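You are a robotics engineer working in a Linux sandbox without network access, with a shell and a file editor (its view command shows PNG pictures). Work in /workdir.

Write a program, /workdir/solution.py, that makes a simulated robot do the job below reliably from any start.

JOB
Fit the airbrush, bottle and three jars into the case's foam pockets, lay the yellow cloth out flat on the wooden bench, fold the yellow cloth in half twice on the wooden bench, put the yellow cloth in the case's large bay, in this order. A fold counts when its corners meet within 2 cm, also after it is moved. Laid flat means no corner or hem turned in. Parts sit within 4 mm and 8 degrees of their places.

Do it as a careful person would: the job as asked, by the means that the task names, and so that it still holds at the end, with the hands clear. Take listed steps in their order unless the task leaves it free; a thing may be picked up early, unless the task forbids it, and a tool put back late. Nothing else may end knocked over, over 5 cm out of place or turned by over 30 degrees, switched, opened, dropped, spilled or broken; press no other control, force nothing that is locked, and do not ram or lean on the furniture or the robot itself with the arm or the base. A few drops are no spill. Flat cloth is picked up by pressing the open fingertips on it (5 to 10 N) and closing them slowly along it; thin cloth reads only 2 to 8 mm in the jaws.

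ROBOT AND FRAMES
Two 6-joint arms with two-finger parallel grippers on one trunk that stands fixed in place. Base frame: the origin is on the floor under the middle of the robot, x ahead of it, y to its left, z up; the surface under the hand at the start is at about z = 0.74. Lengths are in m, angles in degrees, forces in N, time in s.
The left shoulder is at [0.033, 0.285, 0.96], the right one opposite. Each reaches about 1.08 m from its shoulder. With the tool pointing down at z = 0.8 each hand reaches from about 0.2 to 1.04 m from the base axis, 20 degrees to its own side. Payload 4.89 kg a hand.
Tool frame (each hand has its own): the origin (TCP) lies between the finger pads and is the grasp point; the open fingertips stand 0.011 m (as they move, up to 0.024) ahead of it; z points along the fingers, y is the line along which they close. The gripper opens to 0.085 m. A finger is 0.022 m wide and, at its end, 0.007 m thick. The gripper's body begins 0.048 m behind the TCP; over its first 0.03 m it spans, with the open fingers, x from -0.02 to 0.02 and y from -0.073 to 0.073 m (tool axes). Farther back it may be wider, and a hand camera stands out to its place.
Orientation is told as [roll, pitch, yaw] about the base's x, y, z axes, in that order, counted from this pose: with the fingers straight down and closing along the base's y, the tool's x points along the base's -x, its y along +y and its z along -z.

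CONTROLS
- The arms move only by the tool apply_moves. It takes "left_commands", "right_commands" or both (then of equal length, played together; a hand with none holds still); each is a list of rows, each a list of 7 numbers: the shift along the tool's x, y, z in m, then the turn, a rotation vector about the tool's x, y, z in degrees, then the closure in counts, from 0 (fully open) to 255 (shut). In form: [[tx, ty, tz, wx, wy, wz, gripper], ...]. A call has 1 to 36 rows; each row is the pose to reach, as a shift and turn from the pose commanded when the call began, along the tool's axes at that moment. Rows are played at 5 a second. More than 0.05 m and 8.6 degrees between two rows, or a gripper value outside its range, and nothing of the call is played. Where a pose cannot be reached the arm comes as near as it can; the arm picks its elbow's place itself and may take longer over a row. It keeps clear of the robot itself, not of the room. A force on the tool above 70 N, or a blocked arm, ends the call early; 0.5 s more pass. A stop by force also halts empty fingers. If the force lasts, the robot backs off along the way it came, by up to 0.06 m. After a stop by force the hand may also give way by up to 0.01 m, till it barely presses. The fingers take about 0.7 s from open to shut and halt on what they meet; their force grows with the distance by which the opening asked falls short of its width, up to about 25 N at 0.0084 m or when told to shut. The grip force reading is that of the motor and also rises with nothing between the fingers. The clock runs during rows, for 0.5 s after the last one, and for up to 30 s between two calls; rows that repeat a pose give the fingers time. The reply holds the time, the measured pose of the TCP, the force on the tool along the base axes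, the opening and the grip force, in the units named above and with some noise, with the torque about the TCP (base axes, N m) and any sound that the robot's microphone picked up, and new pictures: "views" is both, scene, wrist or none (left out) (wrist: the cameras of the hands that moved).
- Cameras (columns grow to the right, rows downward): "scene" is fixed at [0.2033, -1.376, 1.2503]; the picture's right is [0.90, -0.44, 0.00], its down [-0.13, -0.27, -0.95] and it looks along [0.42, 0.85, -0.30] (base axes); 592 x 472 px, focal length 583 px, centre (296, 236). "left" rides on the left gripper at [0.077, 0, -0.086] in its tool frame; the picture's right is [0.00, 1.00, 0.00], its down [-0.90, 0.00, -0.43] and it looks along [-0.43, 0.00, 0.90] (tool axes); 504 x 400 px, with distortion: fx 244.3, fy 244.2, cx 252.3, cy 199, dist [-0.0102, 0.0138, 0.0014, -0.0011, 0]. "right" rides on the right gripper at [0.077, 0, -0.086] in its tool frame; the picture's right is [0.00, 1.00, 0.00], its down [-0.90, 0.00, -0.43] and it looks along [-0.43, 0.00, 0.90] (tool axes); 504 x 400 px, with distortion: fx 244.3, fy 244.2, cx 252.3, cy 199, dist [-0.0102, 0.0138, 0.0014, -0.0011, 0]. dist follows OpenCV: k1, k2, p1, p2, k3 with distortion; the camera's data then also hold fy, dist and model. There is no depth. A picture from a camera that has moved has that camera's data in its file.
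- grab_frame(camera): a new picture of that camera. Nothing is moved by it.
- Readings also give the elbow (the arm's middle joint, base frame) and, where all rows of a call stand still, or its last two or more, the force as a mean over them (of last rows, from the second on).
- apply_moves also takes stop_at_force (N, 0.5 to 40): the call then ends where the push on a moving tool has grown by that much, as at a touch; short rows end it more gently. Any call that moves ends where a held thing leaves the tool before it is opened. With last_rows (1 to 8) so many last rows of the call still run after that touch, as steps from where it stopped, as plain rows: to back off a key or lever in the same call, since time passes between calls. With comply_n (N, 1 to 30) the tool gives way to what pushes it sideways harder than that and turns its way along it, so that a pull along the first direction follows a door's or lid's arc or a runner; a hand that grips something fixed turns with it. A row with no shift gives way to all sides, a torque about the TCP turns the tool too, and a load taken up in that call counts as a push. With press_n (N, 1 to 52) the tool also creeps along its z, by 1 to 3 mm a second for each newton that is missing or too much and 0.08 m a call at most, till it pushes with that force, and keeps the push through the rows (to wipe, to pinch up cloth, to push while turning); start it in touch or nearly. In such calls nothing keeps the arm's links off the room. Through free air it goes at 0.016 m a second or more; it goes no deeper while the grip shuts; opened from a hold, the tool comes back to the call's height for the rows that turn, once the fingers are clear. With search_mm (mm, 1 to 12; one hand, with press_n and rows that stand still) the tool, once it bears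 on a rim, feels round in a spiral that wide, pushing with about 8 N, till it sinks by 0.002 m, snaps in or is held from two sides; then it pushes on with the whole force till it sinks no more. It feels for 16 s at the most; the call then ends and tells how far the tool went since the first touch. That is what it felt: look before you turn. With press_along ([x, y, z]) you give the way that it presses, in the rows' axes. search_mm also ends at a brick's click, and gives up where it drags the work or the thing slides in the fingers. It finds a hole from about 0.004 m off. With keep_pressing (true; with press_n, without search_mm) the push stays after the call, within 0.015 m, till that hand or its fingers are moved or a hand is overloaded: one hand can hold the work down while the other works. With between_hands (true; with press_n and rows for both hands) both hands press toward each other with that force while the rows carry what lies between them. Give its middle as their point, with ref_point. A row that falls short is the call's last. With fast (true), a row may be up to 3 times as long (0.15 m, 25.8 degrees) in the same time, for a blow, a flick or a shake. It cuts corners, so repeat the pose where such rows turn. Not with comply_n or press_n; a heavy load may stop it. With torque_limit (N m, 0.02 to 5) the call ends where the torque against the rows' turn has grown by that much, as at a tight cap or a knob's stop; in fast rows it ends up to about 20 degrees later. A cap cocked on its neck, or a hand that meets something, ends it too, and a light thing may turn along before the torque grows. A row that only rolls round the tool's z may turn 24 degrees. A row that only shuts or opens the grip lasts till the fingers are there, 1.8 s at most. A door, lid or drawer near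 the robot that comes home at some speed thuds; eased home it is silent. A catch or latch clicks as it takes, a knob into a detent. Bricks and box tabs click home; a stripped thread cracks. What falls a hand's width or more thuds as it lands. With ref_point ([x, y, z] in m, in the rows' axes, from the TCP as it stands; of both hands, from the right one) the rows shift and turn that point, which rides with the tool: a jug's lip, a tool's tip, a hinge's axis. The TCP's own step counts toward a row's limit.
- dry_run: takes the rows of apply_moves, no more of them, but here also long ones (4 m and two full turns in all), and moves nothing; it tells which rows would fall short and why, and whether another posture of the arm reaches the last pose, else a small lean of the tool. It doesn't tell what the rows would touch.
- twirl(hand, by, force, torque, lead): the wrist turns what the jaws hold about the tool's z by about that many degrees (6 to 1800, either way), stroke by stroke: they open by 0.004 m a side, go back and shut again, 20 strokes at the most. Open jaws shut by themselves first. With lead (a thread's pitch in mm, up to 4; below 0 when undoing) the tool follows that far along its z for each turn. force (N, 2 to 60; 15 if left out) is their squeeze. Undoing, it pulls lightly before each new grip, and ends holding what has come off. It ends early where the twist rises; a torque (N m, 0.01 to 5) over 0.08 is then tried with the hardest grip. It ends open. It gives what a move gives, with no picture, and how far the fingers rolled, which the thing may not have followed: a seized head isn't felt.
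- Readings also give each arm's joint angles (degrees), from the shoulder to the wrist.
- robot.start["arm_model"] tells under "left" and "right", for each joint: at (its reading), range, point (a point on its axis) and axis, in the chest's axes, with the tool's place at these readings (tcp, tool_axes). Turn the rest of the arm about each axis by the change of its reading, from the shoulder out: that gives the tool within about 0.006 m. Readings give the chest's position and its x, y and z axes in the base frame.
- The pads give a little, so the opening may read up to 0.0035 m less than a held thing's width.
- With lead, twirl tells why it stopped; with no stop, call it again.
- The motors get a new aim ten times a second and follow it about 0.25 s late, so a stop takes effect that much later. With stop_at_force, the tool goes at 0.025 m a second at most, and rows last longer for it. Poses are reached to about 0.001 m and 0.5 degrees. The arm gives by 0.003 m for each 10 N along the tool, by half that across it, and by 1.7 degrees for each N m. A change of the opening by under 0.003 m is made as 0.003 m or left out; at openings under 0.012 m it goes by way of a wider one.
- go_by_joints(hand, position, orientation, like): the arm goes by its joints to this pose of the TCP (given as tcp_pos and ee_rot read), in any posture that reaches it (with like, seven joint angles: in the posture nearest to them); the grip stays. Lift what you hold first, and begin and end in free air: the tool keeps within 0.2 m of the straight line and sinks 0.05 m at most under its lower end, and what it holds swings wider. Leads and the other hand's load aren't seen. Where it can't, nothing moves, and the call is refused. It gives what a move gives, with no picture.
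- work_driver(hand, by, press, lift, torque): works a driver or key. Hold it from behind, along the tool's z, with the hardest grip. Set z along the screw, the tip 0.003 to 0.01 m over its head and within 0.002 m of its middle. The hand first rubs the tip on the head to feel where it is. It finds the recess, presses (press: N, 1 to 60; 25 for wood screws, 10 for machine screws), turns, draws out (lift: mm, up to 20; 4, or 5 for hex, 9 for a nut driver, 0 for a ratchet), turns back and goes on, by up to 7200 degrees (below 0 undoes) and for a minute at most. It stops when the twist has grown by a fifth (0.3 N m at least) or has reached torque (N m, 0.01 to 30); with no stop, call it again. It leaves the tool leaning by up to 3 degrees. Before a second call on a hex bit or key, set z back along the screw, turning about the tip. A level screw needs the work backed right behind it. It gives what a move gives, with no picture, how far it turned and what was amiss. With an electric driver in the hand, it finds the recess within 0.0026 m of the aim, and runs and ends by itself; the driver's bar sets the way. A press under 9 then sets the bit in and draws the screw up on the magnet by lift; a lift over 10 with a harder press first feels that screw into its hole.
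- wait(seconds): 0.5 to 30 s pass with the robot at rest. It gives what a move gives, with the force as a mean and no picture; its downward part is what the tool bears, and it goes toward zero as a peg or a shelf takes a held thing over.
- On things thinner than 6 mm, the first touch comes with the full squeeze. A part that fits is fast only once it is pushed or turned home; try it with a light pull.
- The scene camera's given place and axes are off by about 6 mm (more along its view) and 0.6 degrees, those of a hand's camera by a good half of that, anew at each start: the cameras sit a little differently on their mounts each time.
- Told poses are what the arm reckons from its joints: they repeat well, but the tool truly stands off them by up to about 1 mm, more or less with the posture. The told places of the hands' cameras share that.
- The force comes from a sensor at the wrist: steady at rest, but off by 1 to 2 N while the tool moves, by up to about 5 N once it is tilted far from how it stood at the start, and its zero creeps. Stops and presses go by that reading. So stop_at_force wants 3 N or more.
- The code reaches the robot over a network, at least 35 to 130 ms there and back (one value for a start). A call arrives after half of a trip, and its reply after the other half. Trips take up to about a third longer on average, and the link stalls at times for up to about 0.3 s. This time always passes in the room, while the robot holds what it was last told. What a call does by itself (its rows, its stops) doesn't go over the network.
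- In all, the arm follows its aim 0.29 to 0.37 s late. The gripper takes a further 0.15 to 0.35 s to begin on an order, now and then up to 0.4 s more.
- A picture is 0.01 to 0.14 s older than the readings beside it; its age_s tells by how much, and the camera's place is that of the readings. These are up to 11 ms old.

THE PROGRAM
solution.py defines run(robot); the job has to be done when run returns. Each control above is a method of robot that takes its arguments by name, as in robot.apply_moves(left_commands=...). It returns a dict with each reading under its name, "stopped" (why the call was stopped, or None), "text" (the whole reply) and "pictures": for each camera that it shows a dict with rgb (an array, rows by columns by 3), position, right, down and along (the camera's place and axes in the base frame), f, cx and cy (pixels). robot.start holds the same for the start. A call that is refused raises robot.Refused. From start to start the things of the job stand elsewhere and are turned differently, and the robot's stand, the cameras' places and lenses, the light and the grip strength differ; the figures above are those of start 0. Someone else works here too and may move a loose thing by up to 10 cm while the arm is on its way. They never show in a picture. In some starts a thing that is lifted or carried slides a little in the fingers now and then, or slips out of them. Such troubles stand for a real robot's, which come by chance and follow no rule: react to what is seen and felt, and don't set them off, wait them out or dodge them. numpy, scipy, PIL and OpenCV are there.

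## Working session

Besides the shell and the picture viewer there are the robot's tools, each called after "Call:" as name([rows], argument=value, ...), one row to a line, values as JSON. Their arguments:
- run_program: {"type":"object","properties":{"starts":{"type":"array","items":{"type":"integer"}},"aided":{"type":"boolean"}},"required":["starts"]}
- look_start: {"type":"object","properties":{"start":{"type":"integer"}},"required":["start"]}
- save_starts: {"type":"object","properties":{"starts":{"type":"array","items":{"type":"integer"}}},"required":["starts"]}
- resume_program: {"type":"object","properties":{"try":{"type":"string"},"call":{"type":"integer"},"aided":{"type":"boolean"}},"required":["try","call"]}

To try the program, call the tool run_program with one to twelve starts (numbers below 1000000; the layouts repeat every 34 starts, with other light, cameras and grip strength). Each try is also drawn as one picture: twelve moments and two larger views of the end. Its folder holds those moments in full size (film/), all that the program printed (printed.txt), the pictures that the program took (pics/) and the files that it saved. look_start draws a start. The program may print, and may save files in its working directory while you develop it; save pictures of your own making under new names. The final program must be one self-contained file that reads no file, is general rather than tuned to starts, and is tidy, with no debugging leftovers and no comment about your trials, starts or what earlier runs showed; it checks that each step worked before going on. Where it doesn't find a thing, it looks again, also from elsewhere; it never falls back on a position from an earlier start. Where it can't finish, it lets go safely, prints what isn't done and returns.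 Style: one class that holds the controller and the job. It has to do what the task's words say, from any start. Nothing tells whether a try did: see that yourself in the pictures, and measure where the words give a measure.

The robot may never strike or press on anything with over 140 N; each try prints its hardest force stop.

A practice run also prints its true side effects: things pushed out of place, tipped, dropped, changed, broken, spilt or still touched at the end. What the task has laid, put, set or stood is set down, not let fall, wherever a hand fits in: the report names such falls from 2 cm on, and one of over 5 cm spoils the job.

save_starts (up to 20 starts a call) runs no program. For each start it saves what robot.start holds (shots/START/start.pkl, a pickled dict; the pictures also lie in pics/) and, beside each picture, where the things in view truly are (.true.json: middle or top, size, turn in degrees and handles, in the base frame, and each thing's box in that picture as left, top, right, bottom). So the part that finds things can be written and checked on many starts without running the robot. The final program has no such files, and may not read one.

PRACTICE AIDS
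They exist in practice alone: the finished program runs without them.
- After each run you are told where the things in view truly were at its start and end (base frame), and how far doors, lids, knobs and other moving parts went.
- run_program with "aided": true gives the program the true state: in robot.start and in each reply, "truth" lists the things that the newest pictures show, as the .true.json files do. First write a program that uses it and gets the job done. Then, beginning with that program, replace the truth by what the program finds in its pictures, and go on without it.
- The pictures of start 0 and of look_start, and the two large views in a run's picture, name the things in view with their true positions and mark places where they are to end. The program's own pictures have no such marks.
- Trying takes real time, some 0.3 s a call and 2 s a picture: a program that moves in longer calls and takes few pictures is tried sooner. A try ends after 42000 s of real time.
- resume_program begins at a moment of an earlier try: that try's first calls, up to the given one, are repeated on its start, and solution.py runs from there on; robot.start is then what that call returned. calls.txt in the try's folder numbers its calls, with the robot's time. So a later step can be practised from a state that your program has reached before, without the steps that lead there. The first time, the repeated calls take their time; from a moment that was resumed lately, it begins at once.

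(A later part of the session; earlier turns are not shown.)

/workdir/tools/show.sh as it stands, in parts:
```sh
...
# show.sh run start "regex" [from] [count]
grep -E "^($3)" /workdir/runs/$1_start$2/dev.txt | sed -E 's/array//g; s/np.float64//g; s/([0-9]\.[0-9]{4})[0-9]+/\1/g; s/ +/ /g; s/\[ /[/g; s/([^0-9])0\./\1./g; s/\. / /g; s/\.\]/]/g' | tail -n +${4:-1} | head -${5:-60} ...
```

View /workdir/v/a.png

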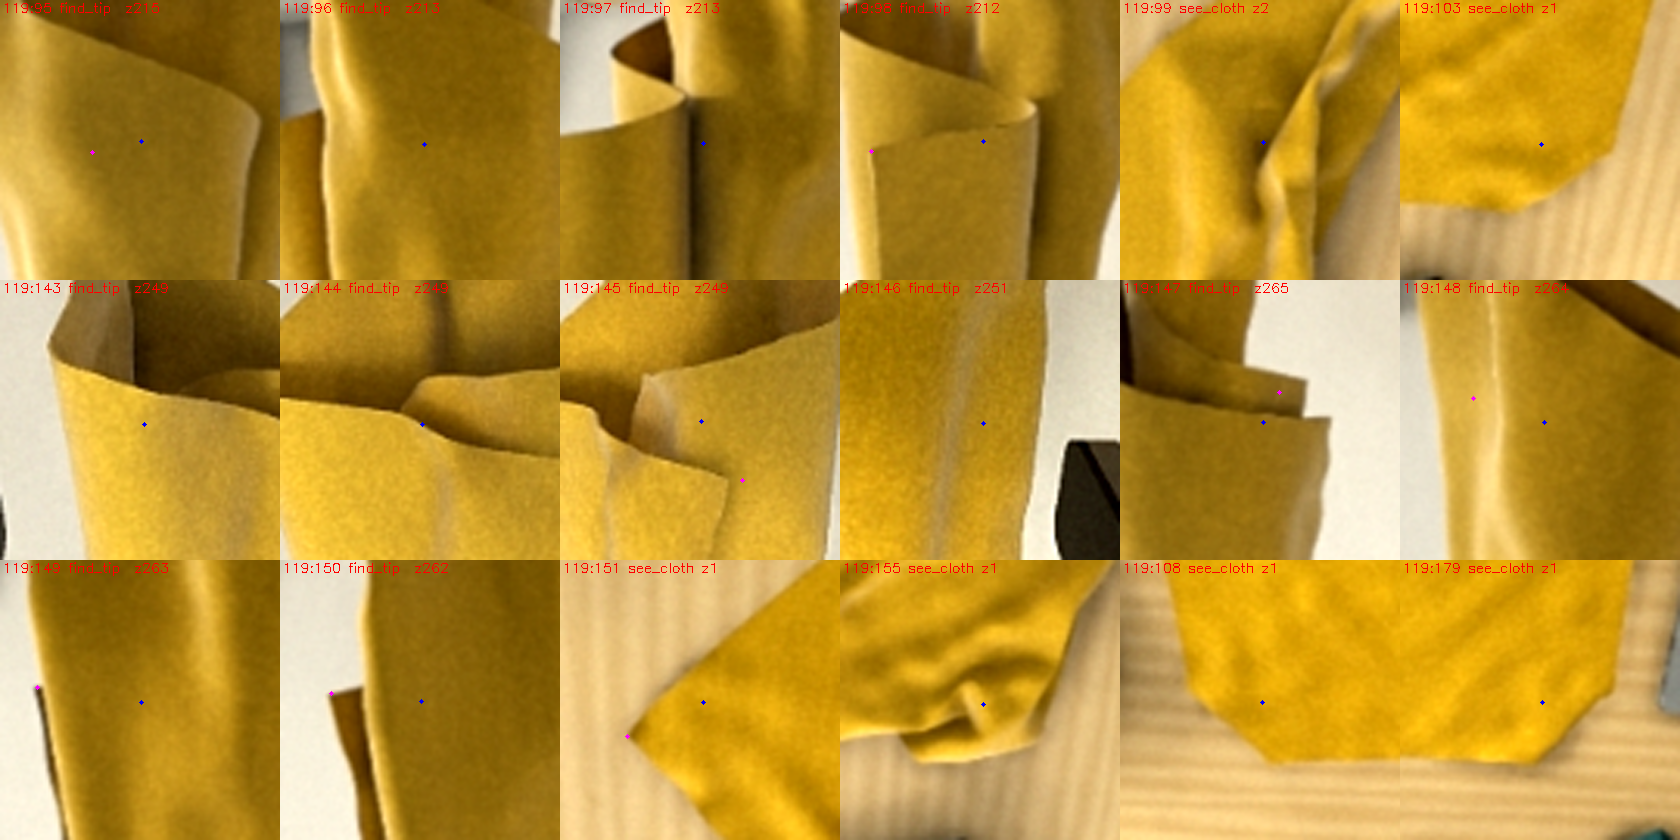

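```bash
cd /workdir; grep -E "^(TAKE|TOOK |LOWER|SITS|EMPTY|PRINT|INSPECT|SEARCH|CASE)" runs/056_start106/dev.txt | sed 's/np.float64//g' | cut -c1-210 | head -90
```

```text
CASE True [ 0.5487 -0.249   0.74  ] -4.070460088357491 [-0.3  0. ] -0.1
EMPTY 0
EMPTY 1
EMPTY 2
EMPTY 3
EMPTY 4
SEARCH 0 ['jar 0.91 at [0.552 0.493 0.771] tilt 0 err [-1.6 -0.1  0. ] true tilt 0', 'airbrush 0.88 at [0.478 0.435 0.755] tilt 0 err [-1.2  0.5  0. ] true tilt 2', 'jar 0.86 at [0.521 0.291 0.756] tilt 90 err 
INSPECT [0.478 0.435 0.755] ['airbrush 0.90 at [0.479 0.435 0.755] tilt 0 err [-0.2  0.   0. ] true tilt 2']
TAKE airbrush 0.90 at [0.479 0.435 0.755] tilt 0 err [-0.2  0.   0. ] true tilt 2 left slant 0 gap 0.011
TOOK 0.0128
LOWER -0.0 [ 0.2 -0.7  1.2]
INSPECT [0.465 0.07  0.747] ['airbrush 0.85 at [0.465 0.07  0.747] tilt 0 err [-0.2 -0.6  0. ] true tilt 2']
TAKE airbrush 0.85 at [0.465 0.07  0.747] tilt 0 err [-0.2 -0.6  0. ] true tilt 2 right slant 0 gap 0.011
TOOK 0.0128
CASE True [ 0.5493 -0.249   0.74  ] -4.1775846618665895 [0.3 0. ] -0.2
LOWER -1.5 [0.4 0.1 0.2]
CASE True [ 0.5489 -0.2491  0.74  ] -4.059530087443219 [-0.1 -0.1] -0.1
SITS 0 None
INSPECT [0.715 0.28  0.76 ] ['bottle 0.80 at [0.716 0.281 0.76 ] tilt 90 err [-0.8  0.4  0.5] true tilt 90']
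TAKE bottle 0.80 at [0.716 0.281 0.76 ] tilt 90 err [-0.8  0.4  0.5] true tilt 90 left slant 45 gap 0.026
TOOK 0.0367
LOWER -0.5 [ 1.   0.  -1.2]
INSPECT [0.505 0.03  0.782] ['bottle 0.87 at [0.506 0.03  0.782] tilt 0 err [ 0.4 -0.1  0. ] true tilt 0']
TAKE bottle 0.87 at [0.506 0.03  0.782] tilt 0 err [ 0.4 -0.1  0. ] true tilt 0 right slant 0 gap 0.069
TOOK 0.0367
CASE True [ 0.5491 -0.2489  0.74  ] -3.9551449693227063 [0.1 0.1] 0.0
LOWER -1.1 [-0.2 -0.1  2.2]
CASE True [ 0.5494 -0.2487  0.74  ] -4.097208482703605 [0.4 0.3] -0.1
SITS 1 None
INSPECT [0.552 0.493 0.771] ['jar 0.85 at [0.589 0.586 0.756] tilt 90 err [-0.6  0.1  0. ] true tilt 90', 'jar 0.82 at [0.554 0.493 0.771] tilt 0 err [-0.4  0.4  0. ] true tilt 0']
TAKE jar 0.82 at [0.554 0.493 0.771] tilt 0 err [-0.4  0.4  0. ] true tilt 0 left slant 0 gap 0.046
TOOK 0.032
CASE True [ 0.5484 -0.2488  0.74  ] -4.175589602895832 [-0.6  0.2] -0.2
LOWER -1.2 [ 0.3 -0.4  0.5]
CASE True [ 0.5496 -0.2491  0.74  ] -4.138274724729072 [ 0.6 -0.1] -0.1
SITS 3 None
INSPECT [0.521 0.291 0.756] ['jar 0.88 at [0.522 0.292 0.756] tilt 90 err [-0.9  0.7  0. ] true tilt 90']
TAKE jar 0.88 at [0.522 0.292 0.756] tilt 90 err [-0.9  0.7  0. ] true tilt 90 left slant 45 gap 0.015
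TOOK 0.0316
LOWER -1.4 [ 1.7  0.5 -0.7]
INSPECT [0.505 0.03  0.763] ['jar 0.74 at [0.506 0.03  0.763] tilt 0 err [0.9 0.  0. ] true tilt 0']
TAKE jar 0.74 at [0.506 0.03  0.763] tilt 0 err [0.9 0.  0. ] true tilt 0 left slant 0 gap 0.066
TOOK 0.0316
CASE True [ 0.5483 -0.249   0.74  ] -4.172888946726623 [-0.7  0. ] -0.2
LOWER -1.4 [-0.2 -0.1  1. ]
CASE True [ 0.5493 -0.2491  0.74  ] -4.115783394766618 [ 0.3 -0.1] -0.1
SITS 4 None
INSPECT [0.589 0.586 0.756] ['jar 0.90 at [0.59  0.586 0.756] tilt 90 err [-0.3 -0.1  0. ] true tilt 90']
TAKE jar 0.90 at [0.59  0.586 0.756] tilt 90 err [-0.3 -0.1  0. ] true tilt 90 left slant 110 gap 0.025
TOOK 0.0313
LOWER 0.2 [-0.1  0.9  1.2]
INSPECT [0.482 0.03  0.756] ['jar 0.80 at [0.483 0.03  0.756] tilt 90 err [0.9 1.5 0. ] true tilt 90']
TAKE jar 0.80 at [0.483 0.03  0.756] tilt 90 err [0.9 1.5 0. ] true tilt 90 left slant 55 gap 0.018
TOOK 0.0313
PRINT trying again: the jar was lost on the way
CASE True [ 0.5486 -0.249   0.74  ] -4.061528213906757 [-0.4  0. ] -0.1
EMPTY 2
SEARCH 0 ['jar 0.87 at [0.509 0.02  0.756] tilt 90 err [-0.9  0.2  0. ] true tilt 90']
INSPECT [0.509 0.02  0.756] ['jar 0.80 at [0.51  0.02  0.756] tilt 90 err [0.3 0.1 0. ] true tilt 90']
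TAKE jar 0.80 at [0.51  0.02  0.756] tilt 90 err [0.3 0.1 0. ] true tilt 90 left slant 55 gap 0.018
TOOK 0.0316
LOWER -0.1 [ 1.7  2.2 -0.6]
INSPECT [0.465 0.11  0.763] ['jar 0.69 at [0.465 0.111 0.763] tilt 0 err [-0.2  1.   0. ] true tilt 0']
TAKE jar 0.69 at [0.465 0.111 0.763] tilt 0 err [-0.2  1.   0. ] true tilt 0 right slant 0 gap 0.075
TOOK 0.032
PRINT trying again: the jar was lost on the way
CASE True [ 0.5487 -0.2489  0.74  ] -4.076234772726887 [-0.3  0.1] -0.1
EMPTY 2
SEARCH 0 ['jar 0.73 at [0.481 0.13  0.756] tilt 90 err [-1.4 -0.1  0. ] true tilt 90']
INSPECT [0.481 0.13  0.756] ['jar 0.85 at [0.482 0.13  0.756] tilt 90 err [ 0.2 -0.   0. ] true tilt 90']
TAKE jar 0.85 at [0.482 0.13  0.756] tilt 90 err [ 0.2 -0.   0. ] true tilt 90 left slant 45 gap 0.015
TOOK 0.032
LOWER -0.2 [-0.1 -2.2 -0.4]
INSPECT [0.505 0.01  0.763] ['jar 0.75 at [0.506 0.01  0.763] tilt 0 err [ 0.8 -0.2  0. ] true tilt 0']
TAKE jar 0.75 at [0.506 0.01  0.763] tilt 0 err [ 0.8 -0.2  0. ] true tilt 0 right slant 0 gap 0.050
TOOK 0.0316
PRINT trying again: the jar was lost on the way
CASE True [ 0.5486 -0.2489  0.74  ] -4.056938705079784 [-0.4  0.1] -0.1
EMPTY 2
SEARCH 0 []
CASE True [ 0.5486 -0.249   0.74  ] -4.077616536785118 [-0.4  0. ] -0.1
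EMPTY 2
SEARCH 1 ['airbrush 0.78 at [ 0.537 -0.383  0.772] tilt 0 err [ 0.8 -4.9 12.5] true tilt 2']
CASE True [ 0.5485 -0.2489  0.74  ] -4.045640658018828 [-0.5  0.1] -0.0
EMPTY 2
SEARCH 2 []
CASE True [ 0.5487 -0.2488  0.74  ] -4.076272715427489 [-0.3  0.2] -0.1
EMPTY 2
SEARCH 3 []
CASE True [ 0.5485 -0.2489  0.74  ] -4.061223161975617 [-0.5  0.1] -0.1
```

```bash
cd /workdir; cat src/50_pack.py
```

```text
    # ------------------------------------------------------------------ packing the parts

    def place_of(self, index):
        """A part as it would sit in one of the pockets."""
        kind, place = PLACES[index]
        p, R = placed(self.case, (place, np.eye(3)))
        return Record(kind=kind, p=p, R=R)

    def packed_parts(self):
        return [self.place_of(index) for index in self.packed]

    def stands_empty(self, index, views):
        """Whether a pocket's orange floor shows."""
        place = self.place_of(index)
        floor = at_height(place.p, self.top + POCKET_FLOOR) + (np.linspace(-0.05, 0.05, 21)[:, None] * place.R[:, 0] if index == 0 else 0.007 * RING)
        shares = [sample(tinted(view, "orange") * view.seen, project(view, floor)).mean() for view in views]
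        return max(shares) > 0.35

    def sits(self, part, index):
        """Whether a part is where one of the pockets would hold it."""
        place, axis = self.place_of(index), 0 if part.kind is AIRBRUSH else 2
        off = middle_of(part) - middle_of(place)
        return (part.kind is place.kind and norm(off[:2]) < 0.0045 and -0.008 < off[2] < 0.006
                and degrees_between(part.R[:, axis], place.R[:, axis]) < 7)

    def misfit(self, index, views):
        """The part that lies on a pocket without sitting in it; or None."""
        place = self.place_of(index)
        if place.kind is AIRBRUSH:
            starts = [(place.p + 0.007 * UP, place.R @ turn(toward(way), 9)) for way in range(0, 360, 90)]
            fits = [refine_part(AIRBRUSH, views, *start) for start in [(place.p, place.R)] + starts]
            part = max(fits, key=lambda fit: fit.score + 0.04 * (fit is fits[0]))
            if part.score > 0.55:
                return None if self.sits(part, index) else self.grounded(part, views)
        near = lambda p: outside(part_box(place), p) < 0.04
        return next((part for part in self.loose_parts(views, near) if outside(part_box(part), place.p) < 0.015), None)

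    def loose_parts(self, views, wanted):
        """The parts that the views show outside the pockets."""
        on_bench = lambda p: self.bench.near < p[0] < self.bench.far and self.bench.right < p[1] < self.bench.left + 0.02 and wanted(p)
        on_foam = lambda p: outside(case_boxes(self.case)[1], p) < 0.02 and wanted(p)
        found = [Record(**{**vars(part), "kind": JAR}) for model, where, least in ((JAR_ON_FOAM, on_foam, 0.7), (JAR_ON_HEAD, on_bench, 0.6))
                 for part in find_parts(model, views, self.top, where) if part.score > least]
        found = distinct(found + [part for kind in KINDS for part in find_parts(kind, views, self.top, on_bench)])
        doubtful = lambda part: part.score < 0.7 and any(outside(part_box(other), middle_of(part)) < 0.008 for other in self.packed_parts())
        return [self.grounded(part, views) for part in found
                if not doubtful(part) and not any(self.sits(part, index) for index in range(len(PLACES)))]

    def ground(self, points, margin=0.0):
        """The height of what things rest on at the points."""
        under = [box for name, box in self.boxes.items() if name == "board"] + case_boxes(self.case)[:2]
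        return np.max([np.where(outside(box, points) < margin, box.top, self.top) for box in under], axis=0)

    def grounded(self, part, views):
        """A part as it was found, put on what it rests on where it is about there; steady if it lies true on that."""
        kind, p, R = part.kind, part.p, part.R
        flat = kind is AIRBRUSH or lying(part)
        feet = p + np.array([[-0.04, 0, 0], [0.02, 0, 0]]) @ R.T if kind is AIRBRUSH else middle_of(part)[None]
        ground, tilt = self.ground(feet).max(), degrees_between(R[:, 2], UP)
        over = middle_of(part)[2] - ground - (kind.radius if flat else kind.length / 2)
        steady = min(tilt, abs(tilt - 90)) < (20 if kind is AIRBRUSH else 8) and over < 0.005
        if steady:
            R = turn(UP, heading(R[:, 2])) @ turn([0, 1, 0], 90) if lying(part) else turn(UP, heading(R[:, 0]))
            p = middle_of(part) - over * UP - (kind is not AIRBRUSH) * kind.length / 2 * R[:, 2]
        return Record(**{**vars(part), "p": p, "R": R}, views=views, steady=steady and self.ground(feet, -0.004).min() == ground)

    def search_parts(self, round_number):
        """Looks for the loose parts all over the bench; later rounds also look from nearer by and into the case."""
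        views = self.survey()
        if self.case is None:
            raise Trouble("the case isn't to be seen")
        self.packed = {index for index in range(len(PLACES)) if not self.stands_empty(index, views)}
        if round_number:
            shift = 0.04 * (round_number % 3 - 1)
            views = self.sweep([(x + shift, left, left - 0.5) for x, left in itertools.product((0.36, 0.5, 0.64, 0.78), (0.5, 0.25))], 0.22)
        self.parts = self.loose_parts(views, lambda p: round_number > 0 or outside(self.boxes["case"], p) > 0)

    def inspect(self, point):
        """Looks closely at a place and notes the parts round it; gives those."""
        top = max([box.top for box in map(part_box, self.parts) if outside(box, point) < 0.02], default=self.top)
        views = self.close_up(point, max(top + 0.065, self.top + 0.13))
        found = self.loose_parts(views, lambda p: norm((p - point)[:2]) < 0.13)
        self.parts = distinct(found + [part for part in self.parts if norm((middle_of(part) - point)[:2]) > 0.05])
        return [part for part in found if any(part is kept for kept in self.parts)]

    def obstacles(self, but):
        """Boxes for all that fingers must keep off, but for one part."""
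        parts = [part for part in self.parts if part is not but] + self.packed_parts()
        at_home = but.kind is AIRBRUSH and norm((but.p - self.place_of(0).p)[:2]) < 0.008
        return ([box for name, box in self.boxes.items() if name == "board"] + [part_box(part) for part in parts],
                [] if at_home else case_boxes(self.case))

    def hand_room(self, hand, pose, opening, boxes):
        """Clearance of an arm and its fingers; height over a thing counts fourfold."""
        gap = min(self.room(hand, *pose), self.apart(self.others_parked({hand: pose})))
        points = pose[0] + finger_points(opening) @ pose[1].T
        return min(gap, 4 * (points[:, 2].min() - self.top),
                   *(np.maximum(outside(box, points), 4 * (points[:, 2] - box.top)).min() for box in boxes))

    def bare(self, points):
        """How far points are from anything but bare wood."""
        return sample(self.bench.bare, ((np.asarray(points) - self.bench.grid[0, 0])[..., 1::-1]) / MAP_STEP)

    def grips_on(self, part):
        """Ways to take a part, the best first: the hand, its pose, the part's pose with it, and the fingers' slant to the part."""
        kind, axis = part.kind, part.R[:, 2]
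        if kind is AIRBRUSH:
            choices = [(part.R, 0, behind, flip, 0) for behind in (0.0048, 0.0025) for flip in (0, 180)]
        elif lying(part):
            R = turn(UP, heading(axis)) @ turn([0, 1, 0], degrees_between(axis, UP))
            choices = [(R @ turn(UP, roll), slant, kind.radius * share, flip, min(abs(slant - 45), 25) + 2 * abs(roll))
                       for slant, share, flip, roll in itertools.product((45, 35, 55, 65, 90, 110), (0.5, 0.2), (0, 180), (0, 18, -18))]
            choices += [(R @ turn(UP, roll), 90, 0.003, flip, 80) for roll in (0, 15, -15, 30, -30) for flip in (90, -90) if kind is JAR]
        elif axis[2] < 0:
            choices = [(turn(UP, yaw) @ turn([0, 1, 0], 180), slant, kind.radius * share, flip, abs(slant - 135))
                       for yaw, slant, share, flip in itertools.product(range(0, 360, 30), (135, 150), (0.4, 0.1), (0, 180))]
        else:
            R = turn(np.cross(UP, axis), degrees_between(axis, UP)) if axis[2] < 0.99 else np.eye(3)
            choices = [(R @ turn(UP, yaw), 0, 0.0, 0, 0) for yaw in range(0, 360, 15)]
            choices += [(R @ turn(UP, yaw), 25, 0.002, flip, 60) for yaw in range(0, 360, 30) for flip in (0, 180)]
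        boxes, found = sum(self.obstacles(part), []), []
        for hand, (R, slant, behind, flip, cost) in itertools.product(HANDS, choices):
            axes = R @ turn([0, 1, 0], -slant) @ tool(yaw=flip)
            width, place = (kind.length, kind.length / 2 * UP) if flip % 180 else (2 * kind.radius, kind.grip_at)
            grip = backed((part.p + part.R @ place, axes), finger_reach(width) - behind)
            if self.room(hand, *grip) < -0.004:
                continue
            gap = min(self.hand_room(hand, backed(grip, back), width + 0.016, boxes) for back in (0, 0.035, 0.07))
            if gap > -0.004:
                roll = abs(self.posture(hand, *grip).joints[5])
                merit = min(gap, 0.009) + 0.6 * behind - 1e-4 * cost - 1e-5 * roll
                found.append((merit, Record(hand=hand, pose=grip, held=relative(grip, (part.p, R)), slant=slant, gap=gap, width=width)))
        found = [grip for _, grip in sorted(found, key=lambda entry: -entry[0])]
        return [grip for grip in found if grip.gap > 0.003] or found

    @staticmethod
    def tool_for(held, pose):
        """The tool's pose that puts what it holds at a pose."""
        R = pose[1] @ held[1].T
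        return pose[0] - R @ held[0], R

    def carry_way(self, kind, start, end):
        """Waypoints that carry a part just clear of what lies between two poses."""
        line = np.linspace(start[0], end[0], 20)
        boxes = [*self.boxes.values(), *([self.heap] if self.heap else []), *map(part_box, self.parts + self.packed_parts())]
        tops = [box.top for box in boxes if outside(box, line).min() < max(0.07, 0.7 * kind.length) and outside(box, start[0]) > -0.1]
        height = max(max(tops, default=self.top) + 0.015 + kind.hang, start[0][2] + 0.025, end[0][2] + 0.04)
        return [(at_height(p, height), R) for p, R in (start, end)]

    def can_carry(self, kind, hand, start, end):
        way = [start] + self.carry_way(kind, start, end)
        legs = self.between(hand, way[1], way[2])[0]
        rows = {hand: [legs(t) for t in np.linspace(0, 1, 12)], OTHER[hand]: [self.park(OTHER[hand])] * 12}
        return self.leeway(rows) > 0.004

    def pocket_for(self, part, grips):
        """A grip and an empty pocket that the part can go to straight away, with its turn there; or None."""
        kind = part.kind
        if lying(part) or not part.steady:
            return None
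        yaws = (0,) if kind is AIRBRUSH else (0, 180, 20, -20, 160, -160)
        for grip, index, yaw in itertools.product(grips, range(len(PLACES)), yaws):
            if PLACES[index][0] is kind and index not in self.packed and not grip.slant:
                place = self.place_of(index)
                end = self.tool_for(grip.held, (place.p, place.R @ turn(UP, yaw)))
                if (self.hand_room(grip.hand, end, grip.width + 0.012, self.obstacles(part)[0]) > 0.004
                        and self.room(grip.hand, *lifted(end, 0.12), margin=6.0) > 0.01 and self.can_carry(kind, grip.hand, grip.pose, end)):
                    return grip, index, yaw
        return None

    def spot_for(self, part, grips):
        """A grip, and the part's pose on bare wood that both hands reach: standing if it can be stood. Or None."""
        kind, grid = part.kind, self.bench_grid(0.02)
        grid = grid[self.within_reach("left", grid, 0.36, 0.86) & self.within_reach("right", grid, 0.36, 0.86)]
        boxes = sum(self.obstacles(part), [])
        for grip in [grip for grip in grips if grip.slant < 90][:5] + [grip for grip in grips if grip.slant >= 90][:5]:
            goals = []
            for yaw in range(0, 360, 30):
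                R = turn(UP, yaw) @ turn([0, 1, 0], 90 * (grip.slant >= 90))
                height = kind.radius if kind is AIRBRUSH or grip.slant >= 90 else 0.0
                ends = np.array([-0.065, 0, 0.065])[:, None] * R[:, 0] if kind is AIRBRUSH else np.array([0, kind.length])[:, None] * R[:, 2]
                under = grid[:, None] + np.vstack([ends, -0.06 * (R @ grip.held[1].T)[:, 2]])
                gap = np.min([self.bare(under) + 0.02 * (np.arange(len(ends) + 1) == len(ends))] + [outside(box, under) for box in boxes], axis=(0, 2))
                merit = np.minimum(gap, 0.075) - 0.03 * np.linalg.norm(grid[:, :2] - [0.55, 0], axis=1) - 0.02 * R[0, 2]
                goals += [(merit[k], (grid[k] + height * UP, R)) for k in np.argsort(-merit)[:24:2] if gap[k] > kind.radius + 0.012]
            for _, goal in sorted(goals, key=lambda entry: -entry[0])[:80]:
                end = self.tool_for(grip.held, goal)
                if (min(self.hand_room(grip.hand, backed(end, back), grip.width + 0.016, boxes) for back in (0, 0.05)) > 0.008
                        and self.can_carry(kind, grip.hand, grip.pose, end)):
                    return grip, goal
        return None

    def take(self, part, grip):
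        """Closes the jaws on a part, if it is still where it was."""
        kind, hand, self.held_width = part.kind, grip.hand, grip.width
        self.come({hand: backed(grip.pose, 0.07)}, grip.width + 0.016 + np.clip(2 * grip.gap - 0.012, 0, 0.008))
        view = add_marks(self.look(hand))
        seen = refine_part(part.model, part.views + [view], part.p, part.R)
        if part_scores(part.model, [view], seen.p[None], seen.R)[0] < 0.3:
            raise Trouble(f"the {kind.name} has moved")
        p = grip.pose[0] + (middle_of(seen) - middle_of(part)) * [1, 1, 0]
        if not self.go(hand, p, speed=0.025, stop_at_force=6) and norm(self.pose(hand)[0] - p) > 0.004:
            self.move({hand: [backed(self.pose(hand), 0.06)]}, speed=0.06)
            raise Trouble(f"the fingers met something on the way to the {kind.name}")
        self.jaws([hand], 0.0, rows=3)
        self.jaws([hand], 0.0)
        if not self.holds(hand):
            self.let_go(hand)
            raise Trouble(f"the jaws missed the {kind.name}")

    def holds(self, hand):
        return -0.007 < self.opening(hand) - self.held_width < 0.004

    def let_go(self, hand):
        self.jaws([hand], max(self.opening(hand), self.held_width) + 0.013, rows=3)
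        self.rest()
        self.move({hand: [backed(self.pose(hand), 0.065)]}, speed=0.08)

    def bring(self, hand, kind, end):
        """Carries a held part till the tool is over a pose, and looks."""
        if not self.move({hand: self.carry_way(kind, self.pose(hand), end)}, speed=0.15, turn_speed=36) or not self.holds(hand):
            raise Trouble(f"the {kind.name} was lost on the way")
        return self.look(hand)

    def lower(self, hand, end):
        """Lowers the tool toward a pose, feeling its way over the last stretch; gives how far short it stopped."""
        if self.move({hand: [(at_height(end[0], self.pose(hand)[0][2]), end[1]), lifted(end, 0.022)]}, speed=0.06, turn_speed=20):
            self.move({hand: [lifted(end, -0.006)]}, speed=0.01, stop_at_force=5)
        return self.pose(hand)[0][2] - end[0][2]

    def set_down(self, part, grip, goal):
        """Sets a held part down on bare wood; False where something is in the way there."""
        end = self.tool_for(grip.held, goal)
        view = self.bring(grip.hand, part.kind, end)
        held = Record(kind=part.kind, p=goal[0] + self.pose(grip.hand)[0] - end[0], R=goal[1])
        hide(view, [body + way for body in part_bodies(held) for way in (0.008 * RING[::6] - 0.005 * UP)])
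        pixels = project(view, at_height(goal[0], self.top) + (part.kind.radius + 0.008) * RING)
        seen = sample(view.seen, pixels) > 0.99
        if (sample(tinted(view, "wood") ** 0.3, pixels)[seen] < 0.3).sum() > 4:
            return False
        if self.lower(grip.hand, end) > 0.015:
            return False
        self.let_go(grip.hand)
        self.parts.append(Record(kind=part.kind, p=goal[0], R=goal[1], score=1.0))
        return True

    def fit_in(self, part, grip, index, yaw):
        """Puts a held part into a pocket; False where it doesn't go in."""
        hand, kind = grip.hand, part.kind
        end = lambda: self.tool_for(grip.held, (self.place_of(index).p, self.case[1] @ turn(UP, yaw)))
        for _ in range(2):
            view = self.bring(hand, kind, end())
            p, R = placed(self.pose(hand), grip.held)
            if not self.check_case([view], [Record(kind=kind, p=p, R=R)]):
                return False
            short = self.lower(hand, end())
            if 0.003 < short < 0.02 and self.holds(hand):
                self.play({hand: [self.pose(hand)] * 3}, press_n=8, search_mm=4)
            if self.pose(hand)[0][2] - end()[0][2] < 0.005 or not self.holds(hand):
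                self.let_go(hand)
                return True
        return False

    def check_pockets(self, indices):
        """Looks whether some pockets hold their parts as they should, and takes out a part that sits badly."""
        places = [self.place_of(index) for index in indices]
        views = [add_marks(view) for view in self.close_up(np.mean([place.p for place in places], axis=0), self.top + CLEAR_HEIGHT)]
        if not self.check_case(views):
            raise Trouble("the case has moved")
        self.packed -= {index for index in indices if self.stands_empty(index, views)}
        for index in self.packed & set(indices):
            part = self.misfit(index, views)
            if part:
                self.packed.discard(index)
                self.advance(part)
                return False
        return self.packed.issuperset(indices)

    def advance(self, part):
        """Takes a part one step on: into its pocket, or else to where it is better to be had. False if it is hemmed in."""
        grips = self.grips_on(part)
        plan = self.pocket_for(part, grips) or self.spot_for(part, grips)
        if not plan:
            return False
        grip, into_pocket = plan[0], len(plan) == 3
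        self.take(part, grip)
        self.parts = [other for other in self.parts if other is not part]
        origin = self.pose(grip.hand)
        if not (self.fit_in if into_pocket else self.set_down)(part, *plan):
            self.bring(grip.hand, part.kind, origin)
            self.lower(grip.hand, origin)
            self.let_go(grip.hand)
            raise Trouble(f"the {part.kind.name} couldn't be put where it was to go")
        if into_pocket:
            self.packed.add(plan[1])
            self.check_pockets([plan[1]])
        return True

    def pack(self):
        """Fits all parts into their pockets."""
        searches, put_off, stale = 0, [], True
        for _ in range(PACK_STEPS):
            missing = [kind for index, (kind, _) in enumerate(PLACES) if index not in self.packed]
            due = [part for kind in missing for part in sorted(self.parts, key=lambda part: -part.score) if part.kind is kind]
            try:
                if stale or (missing and not due):
                    if searches > 4:
                        break
                    searches, stale = searches + 1, False
                    self.search_parts(searches - 1)
                elif not missing:
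                    if self.check_pockets(range(len(PLACES))):
                        return
                else:
                    part = min(due, key=lambda part: sum(norm(middle_of(part) - p) < 0.03 for p in put_off) - (part.score == 1))
                    put_off.append(middle_of(part))
                    found = [new for new in self.inspect(put_off[-1]) if new.kind is part.kind and norm((middle_of(new) - put_off[-1])[:2]) < 0.05]
                    if found and self.advance(found[0]):
                        searches, put_off = 0, []
                    stale = not found and part.score > 0.6
            except Trouble as trouble:
                print("trying again:", trouble)
                self.put_down()
                stale = True
        raise Trouble("not every part is in its pocket")
```

```bash
cd /workdir; grep -n -B5 -A8 "PRINT trying again: the jar was lost" runs/056_start106/dev.txt | sed 's/np.float64//g' | cut -c1-260; ls runs/056_start106; grep -v "^trying" runs/056_start106/printed.txt | head -20 | cut -c1-300
```

```text
245-   [255 444/627] l [0.4769, 0.0303, 0.7676] [-0.1, -35.0, -0.1] w=0.0559 F=[-0.3, -0.4, -0.7] move go lee 0.013 
246-   [256 446/630] l [0.4768, 0.0303, 0.7676] [-0.1, -35.0, -0.1] w=0.0313 F=[-0.1, -0.2, -0.7] jaws take lee 0.028 
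247-   [257 447/631] l [0.4768, 0.0303, 0.7676] [-0.1, -35.0, -0.1] w=0.0313 F=[-0.3, -0.4, -0.8] jaws take lee 0.028 
248-TOOK 0.0313
249-   [258 449/634] l [0.4809, 0.0321, 0.8783] [-17.2, -28.4, 17.6] w=0.0 F=[0.2, -1.0, -0.5] move bring lee 0.041 stopped in row 8 (left hand): the held thing left the tool; the comman
250:PRINT trying again: the jar was lost on the way
251-   [260 452/637] l [0.4809, 0.0319, 0.8902] [-17.2, -28.4, 17.5] w=0.0 F=[0.1, -0.5, -1.3] move rise lee 0.083 
252-   [261 454/639] l [0.3996, 0.3601, 1.0701] [-0.1, 0.0, 0.1] w=0.0852 F=[-0.3, 0.3, 0.5] | r [0.3991, -0.1599, 1.07] [0.0, -0.1, -0.1] w=0.0852 F=[-0.1, 0.2, 1.5] move hurry lee 0.110 
253-  look 54 left sweep survey call 263
254-  look 55 right sweep survey call 265
255-   [266 458/645] l [0.5609, 0.2997, 1.0697] [0.1, 0.0, 0.1] w=0.0852 F=[-0.5, 0.3, 0.0] | r [0.5608, -0.2397, 1.0693] [0.1, 0.0, -0.1] w=0.0852 F=[-0.4, 0.3, 1.4] move hurry lee 0.163 
256-  look 56 left sweep survey call 268
257-  look 57 right sweep survey call 270
258-   [271 462/650] l [0.7203, 0.3596, 1.0702] [0.0, 0.0, 0.1] w=0.0852 F=[0.0, 0.1, 0.4] | r [0.72, -0.1591, 1.0702] [-0.1, 0.1, 0.4] w=0.0852 F=[-0.2, 0.6, 1.2] move hurry lee 0.146 
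--
298-   [312 540/749] r [0.4658, 0.1101, 0.7835] [0.0, 0.0, 45.1] w=0.0564 F=[0.2, 0.6, 1.8] move go lee 0.075 
299-   [313 543/752] r [0.466, 0.11, 0.7836] [0.1, 0.1, 45.1] w=0.032 F=[-0.2, 0.1, 4.6] jaws take lee 0.075 
300-   [314 544/753] r [0.466, 0.11, 0.7836] [0.1, 0.1, 45.1] w=0.032 F=[0.2, 0.3, 4.5] jaws take lee 0.076 
301-TOOK 0.032
302-   [315 546/756] r [0.4852, 0.026, 0.9001] [-0.2, -0.1, 35.3] w=0.0 F=[0.2, 0.7, 1.6] move bring lee 0.090 stopped in row 8 (right hand): the held thing left the tool; the comma heard: thud
303:PRINT trying again: the jar was lost on the way
304-   [317 549/759] l [0.4, 0.3601, 1.07] [0.2, -0.1, 0.0] w=0.0852 F=[-1.0, 0.7, -0.1] | r [0.4003, -0.1603, 1.069] [0.3, 0.0, -0.1] w=0.0848 F=[0.4, 0.6, 1.4] move hurry lee 0.129 
305-  look 67 left sweep survey call 319
306-  look 68 right sweep survey call 321
307-   [322 553/764] l [0.5602, 0.3004, 1.0701] [-0.2, 0.2, -0.1] w=0.0852 F=[-0.5, 0.7, -0.3] | r [0.5596, -0.2401, 1.0705] [0.2, 0.1, -0.1] w=0.0848 F=[0.0, 0.0, 1.3] move hurry lee 0.168 
308-  look 69 left sweep survey call 324
309-  look 70 right sweep survey call 326
310-   [327 557/768] l [0.7201, 0.3602, 1.07] [-0.2, 0.2, 0.0] w=0.0852 F=[-0.9, 0.4, -0.5] | r [0.7201, -0.1594, 1.0705] [-0.3, 0.0, 0.4] w=0.0848 F=[0.5, -0.1, 1.7] move hurry lee 0.150 
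311-  look 71 left sweep survey call 329
--
350-   [368 636/864] r [0.5055, 0.0092, 0.7829] [0.2, -0.1, 30.2] w=0.0559 F=[0.0, 0.0, 1.7] move go lee 0.057 
351-   [369 639/867] r [0.5055, 0.01, 0.7831] [0.2, -0.1, 30.2] w=0.0316 F=[0.0, 0.3, 2.6] jaws take lee 0.057 
352-   [370 640/869] r [0.5055, 0.01, 0.7831] [0.2, -0.1, 30.2] w=0.0316 F=[0.1, 0.1, 2.4] jaws take lee 0.057 
353-TOOK 0.0316
354-   [371 643/874] r [0.5646, -0.3005, 0.9017] [-0.2, 0.2, -2.6] w=0.008 F=[0.1, 0.0, 1.5] move bring lee 0.070 stopped in row 16 (right hand): the held thing left the tool; the comm heard: thud
355:PRINT trying again: the jar was lost on the way
356-   [373 646/877] l [0.3998, 0.36, 1.0705] [0.1, -0.2, 0.1] w=0.0852 F=[-0.4, 0.1, -0.6] | r [0.4, -0.1606, 1.0706] [0.2, -0.2, -0.3] w=0.0852 F=[0.0, -0.3, 1.9] move hurry lee 0.130 
357-  look 80 left sweep survey call 375
358-  look 81 right sweep survey call 377
359-   [378 650/882] l [0.5603, 0.2998, 1.0691] [-0.2, 0.2, 0.1] w=0.0852 F=[-0.6, 0.6, -0.3] | r [0.5606, -0.24, 1.0694] [0.0, 0.3, 0.2] w=0.0852 F=[-0.1, 0.0, 1.5] move hurry lee 0.168 
360-  look 82 left sweep survey call 380
361-  look 83 right sweep survey call 382
362-   [383 654/887] l [0.7201, 0.36, 1.0698] [0.2, 0.1, -0.4] w=0.0852 F=[-0.6, 0.0, -0.3] | r [0.7202, -0.1592, 1.0704] [-0.1, 0.1, 0.2] w=0.0852 F=[-0.2, -0.6, 1.6] move hurry lee 0.150 
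363-  look 84 left sweep survey call 385
calls.txt
dev.txt
film
film.png
log2.pkl
pics
printed.txt
solution.py
pack failed not every part is in its pocket
packed 993 1572
stowed 1605 3636 17.7
check not every part is in its pocket
```

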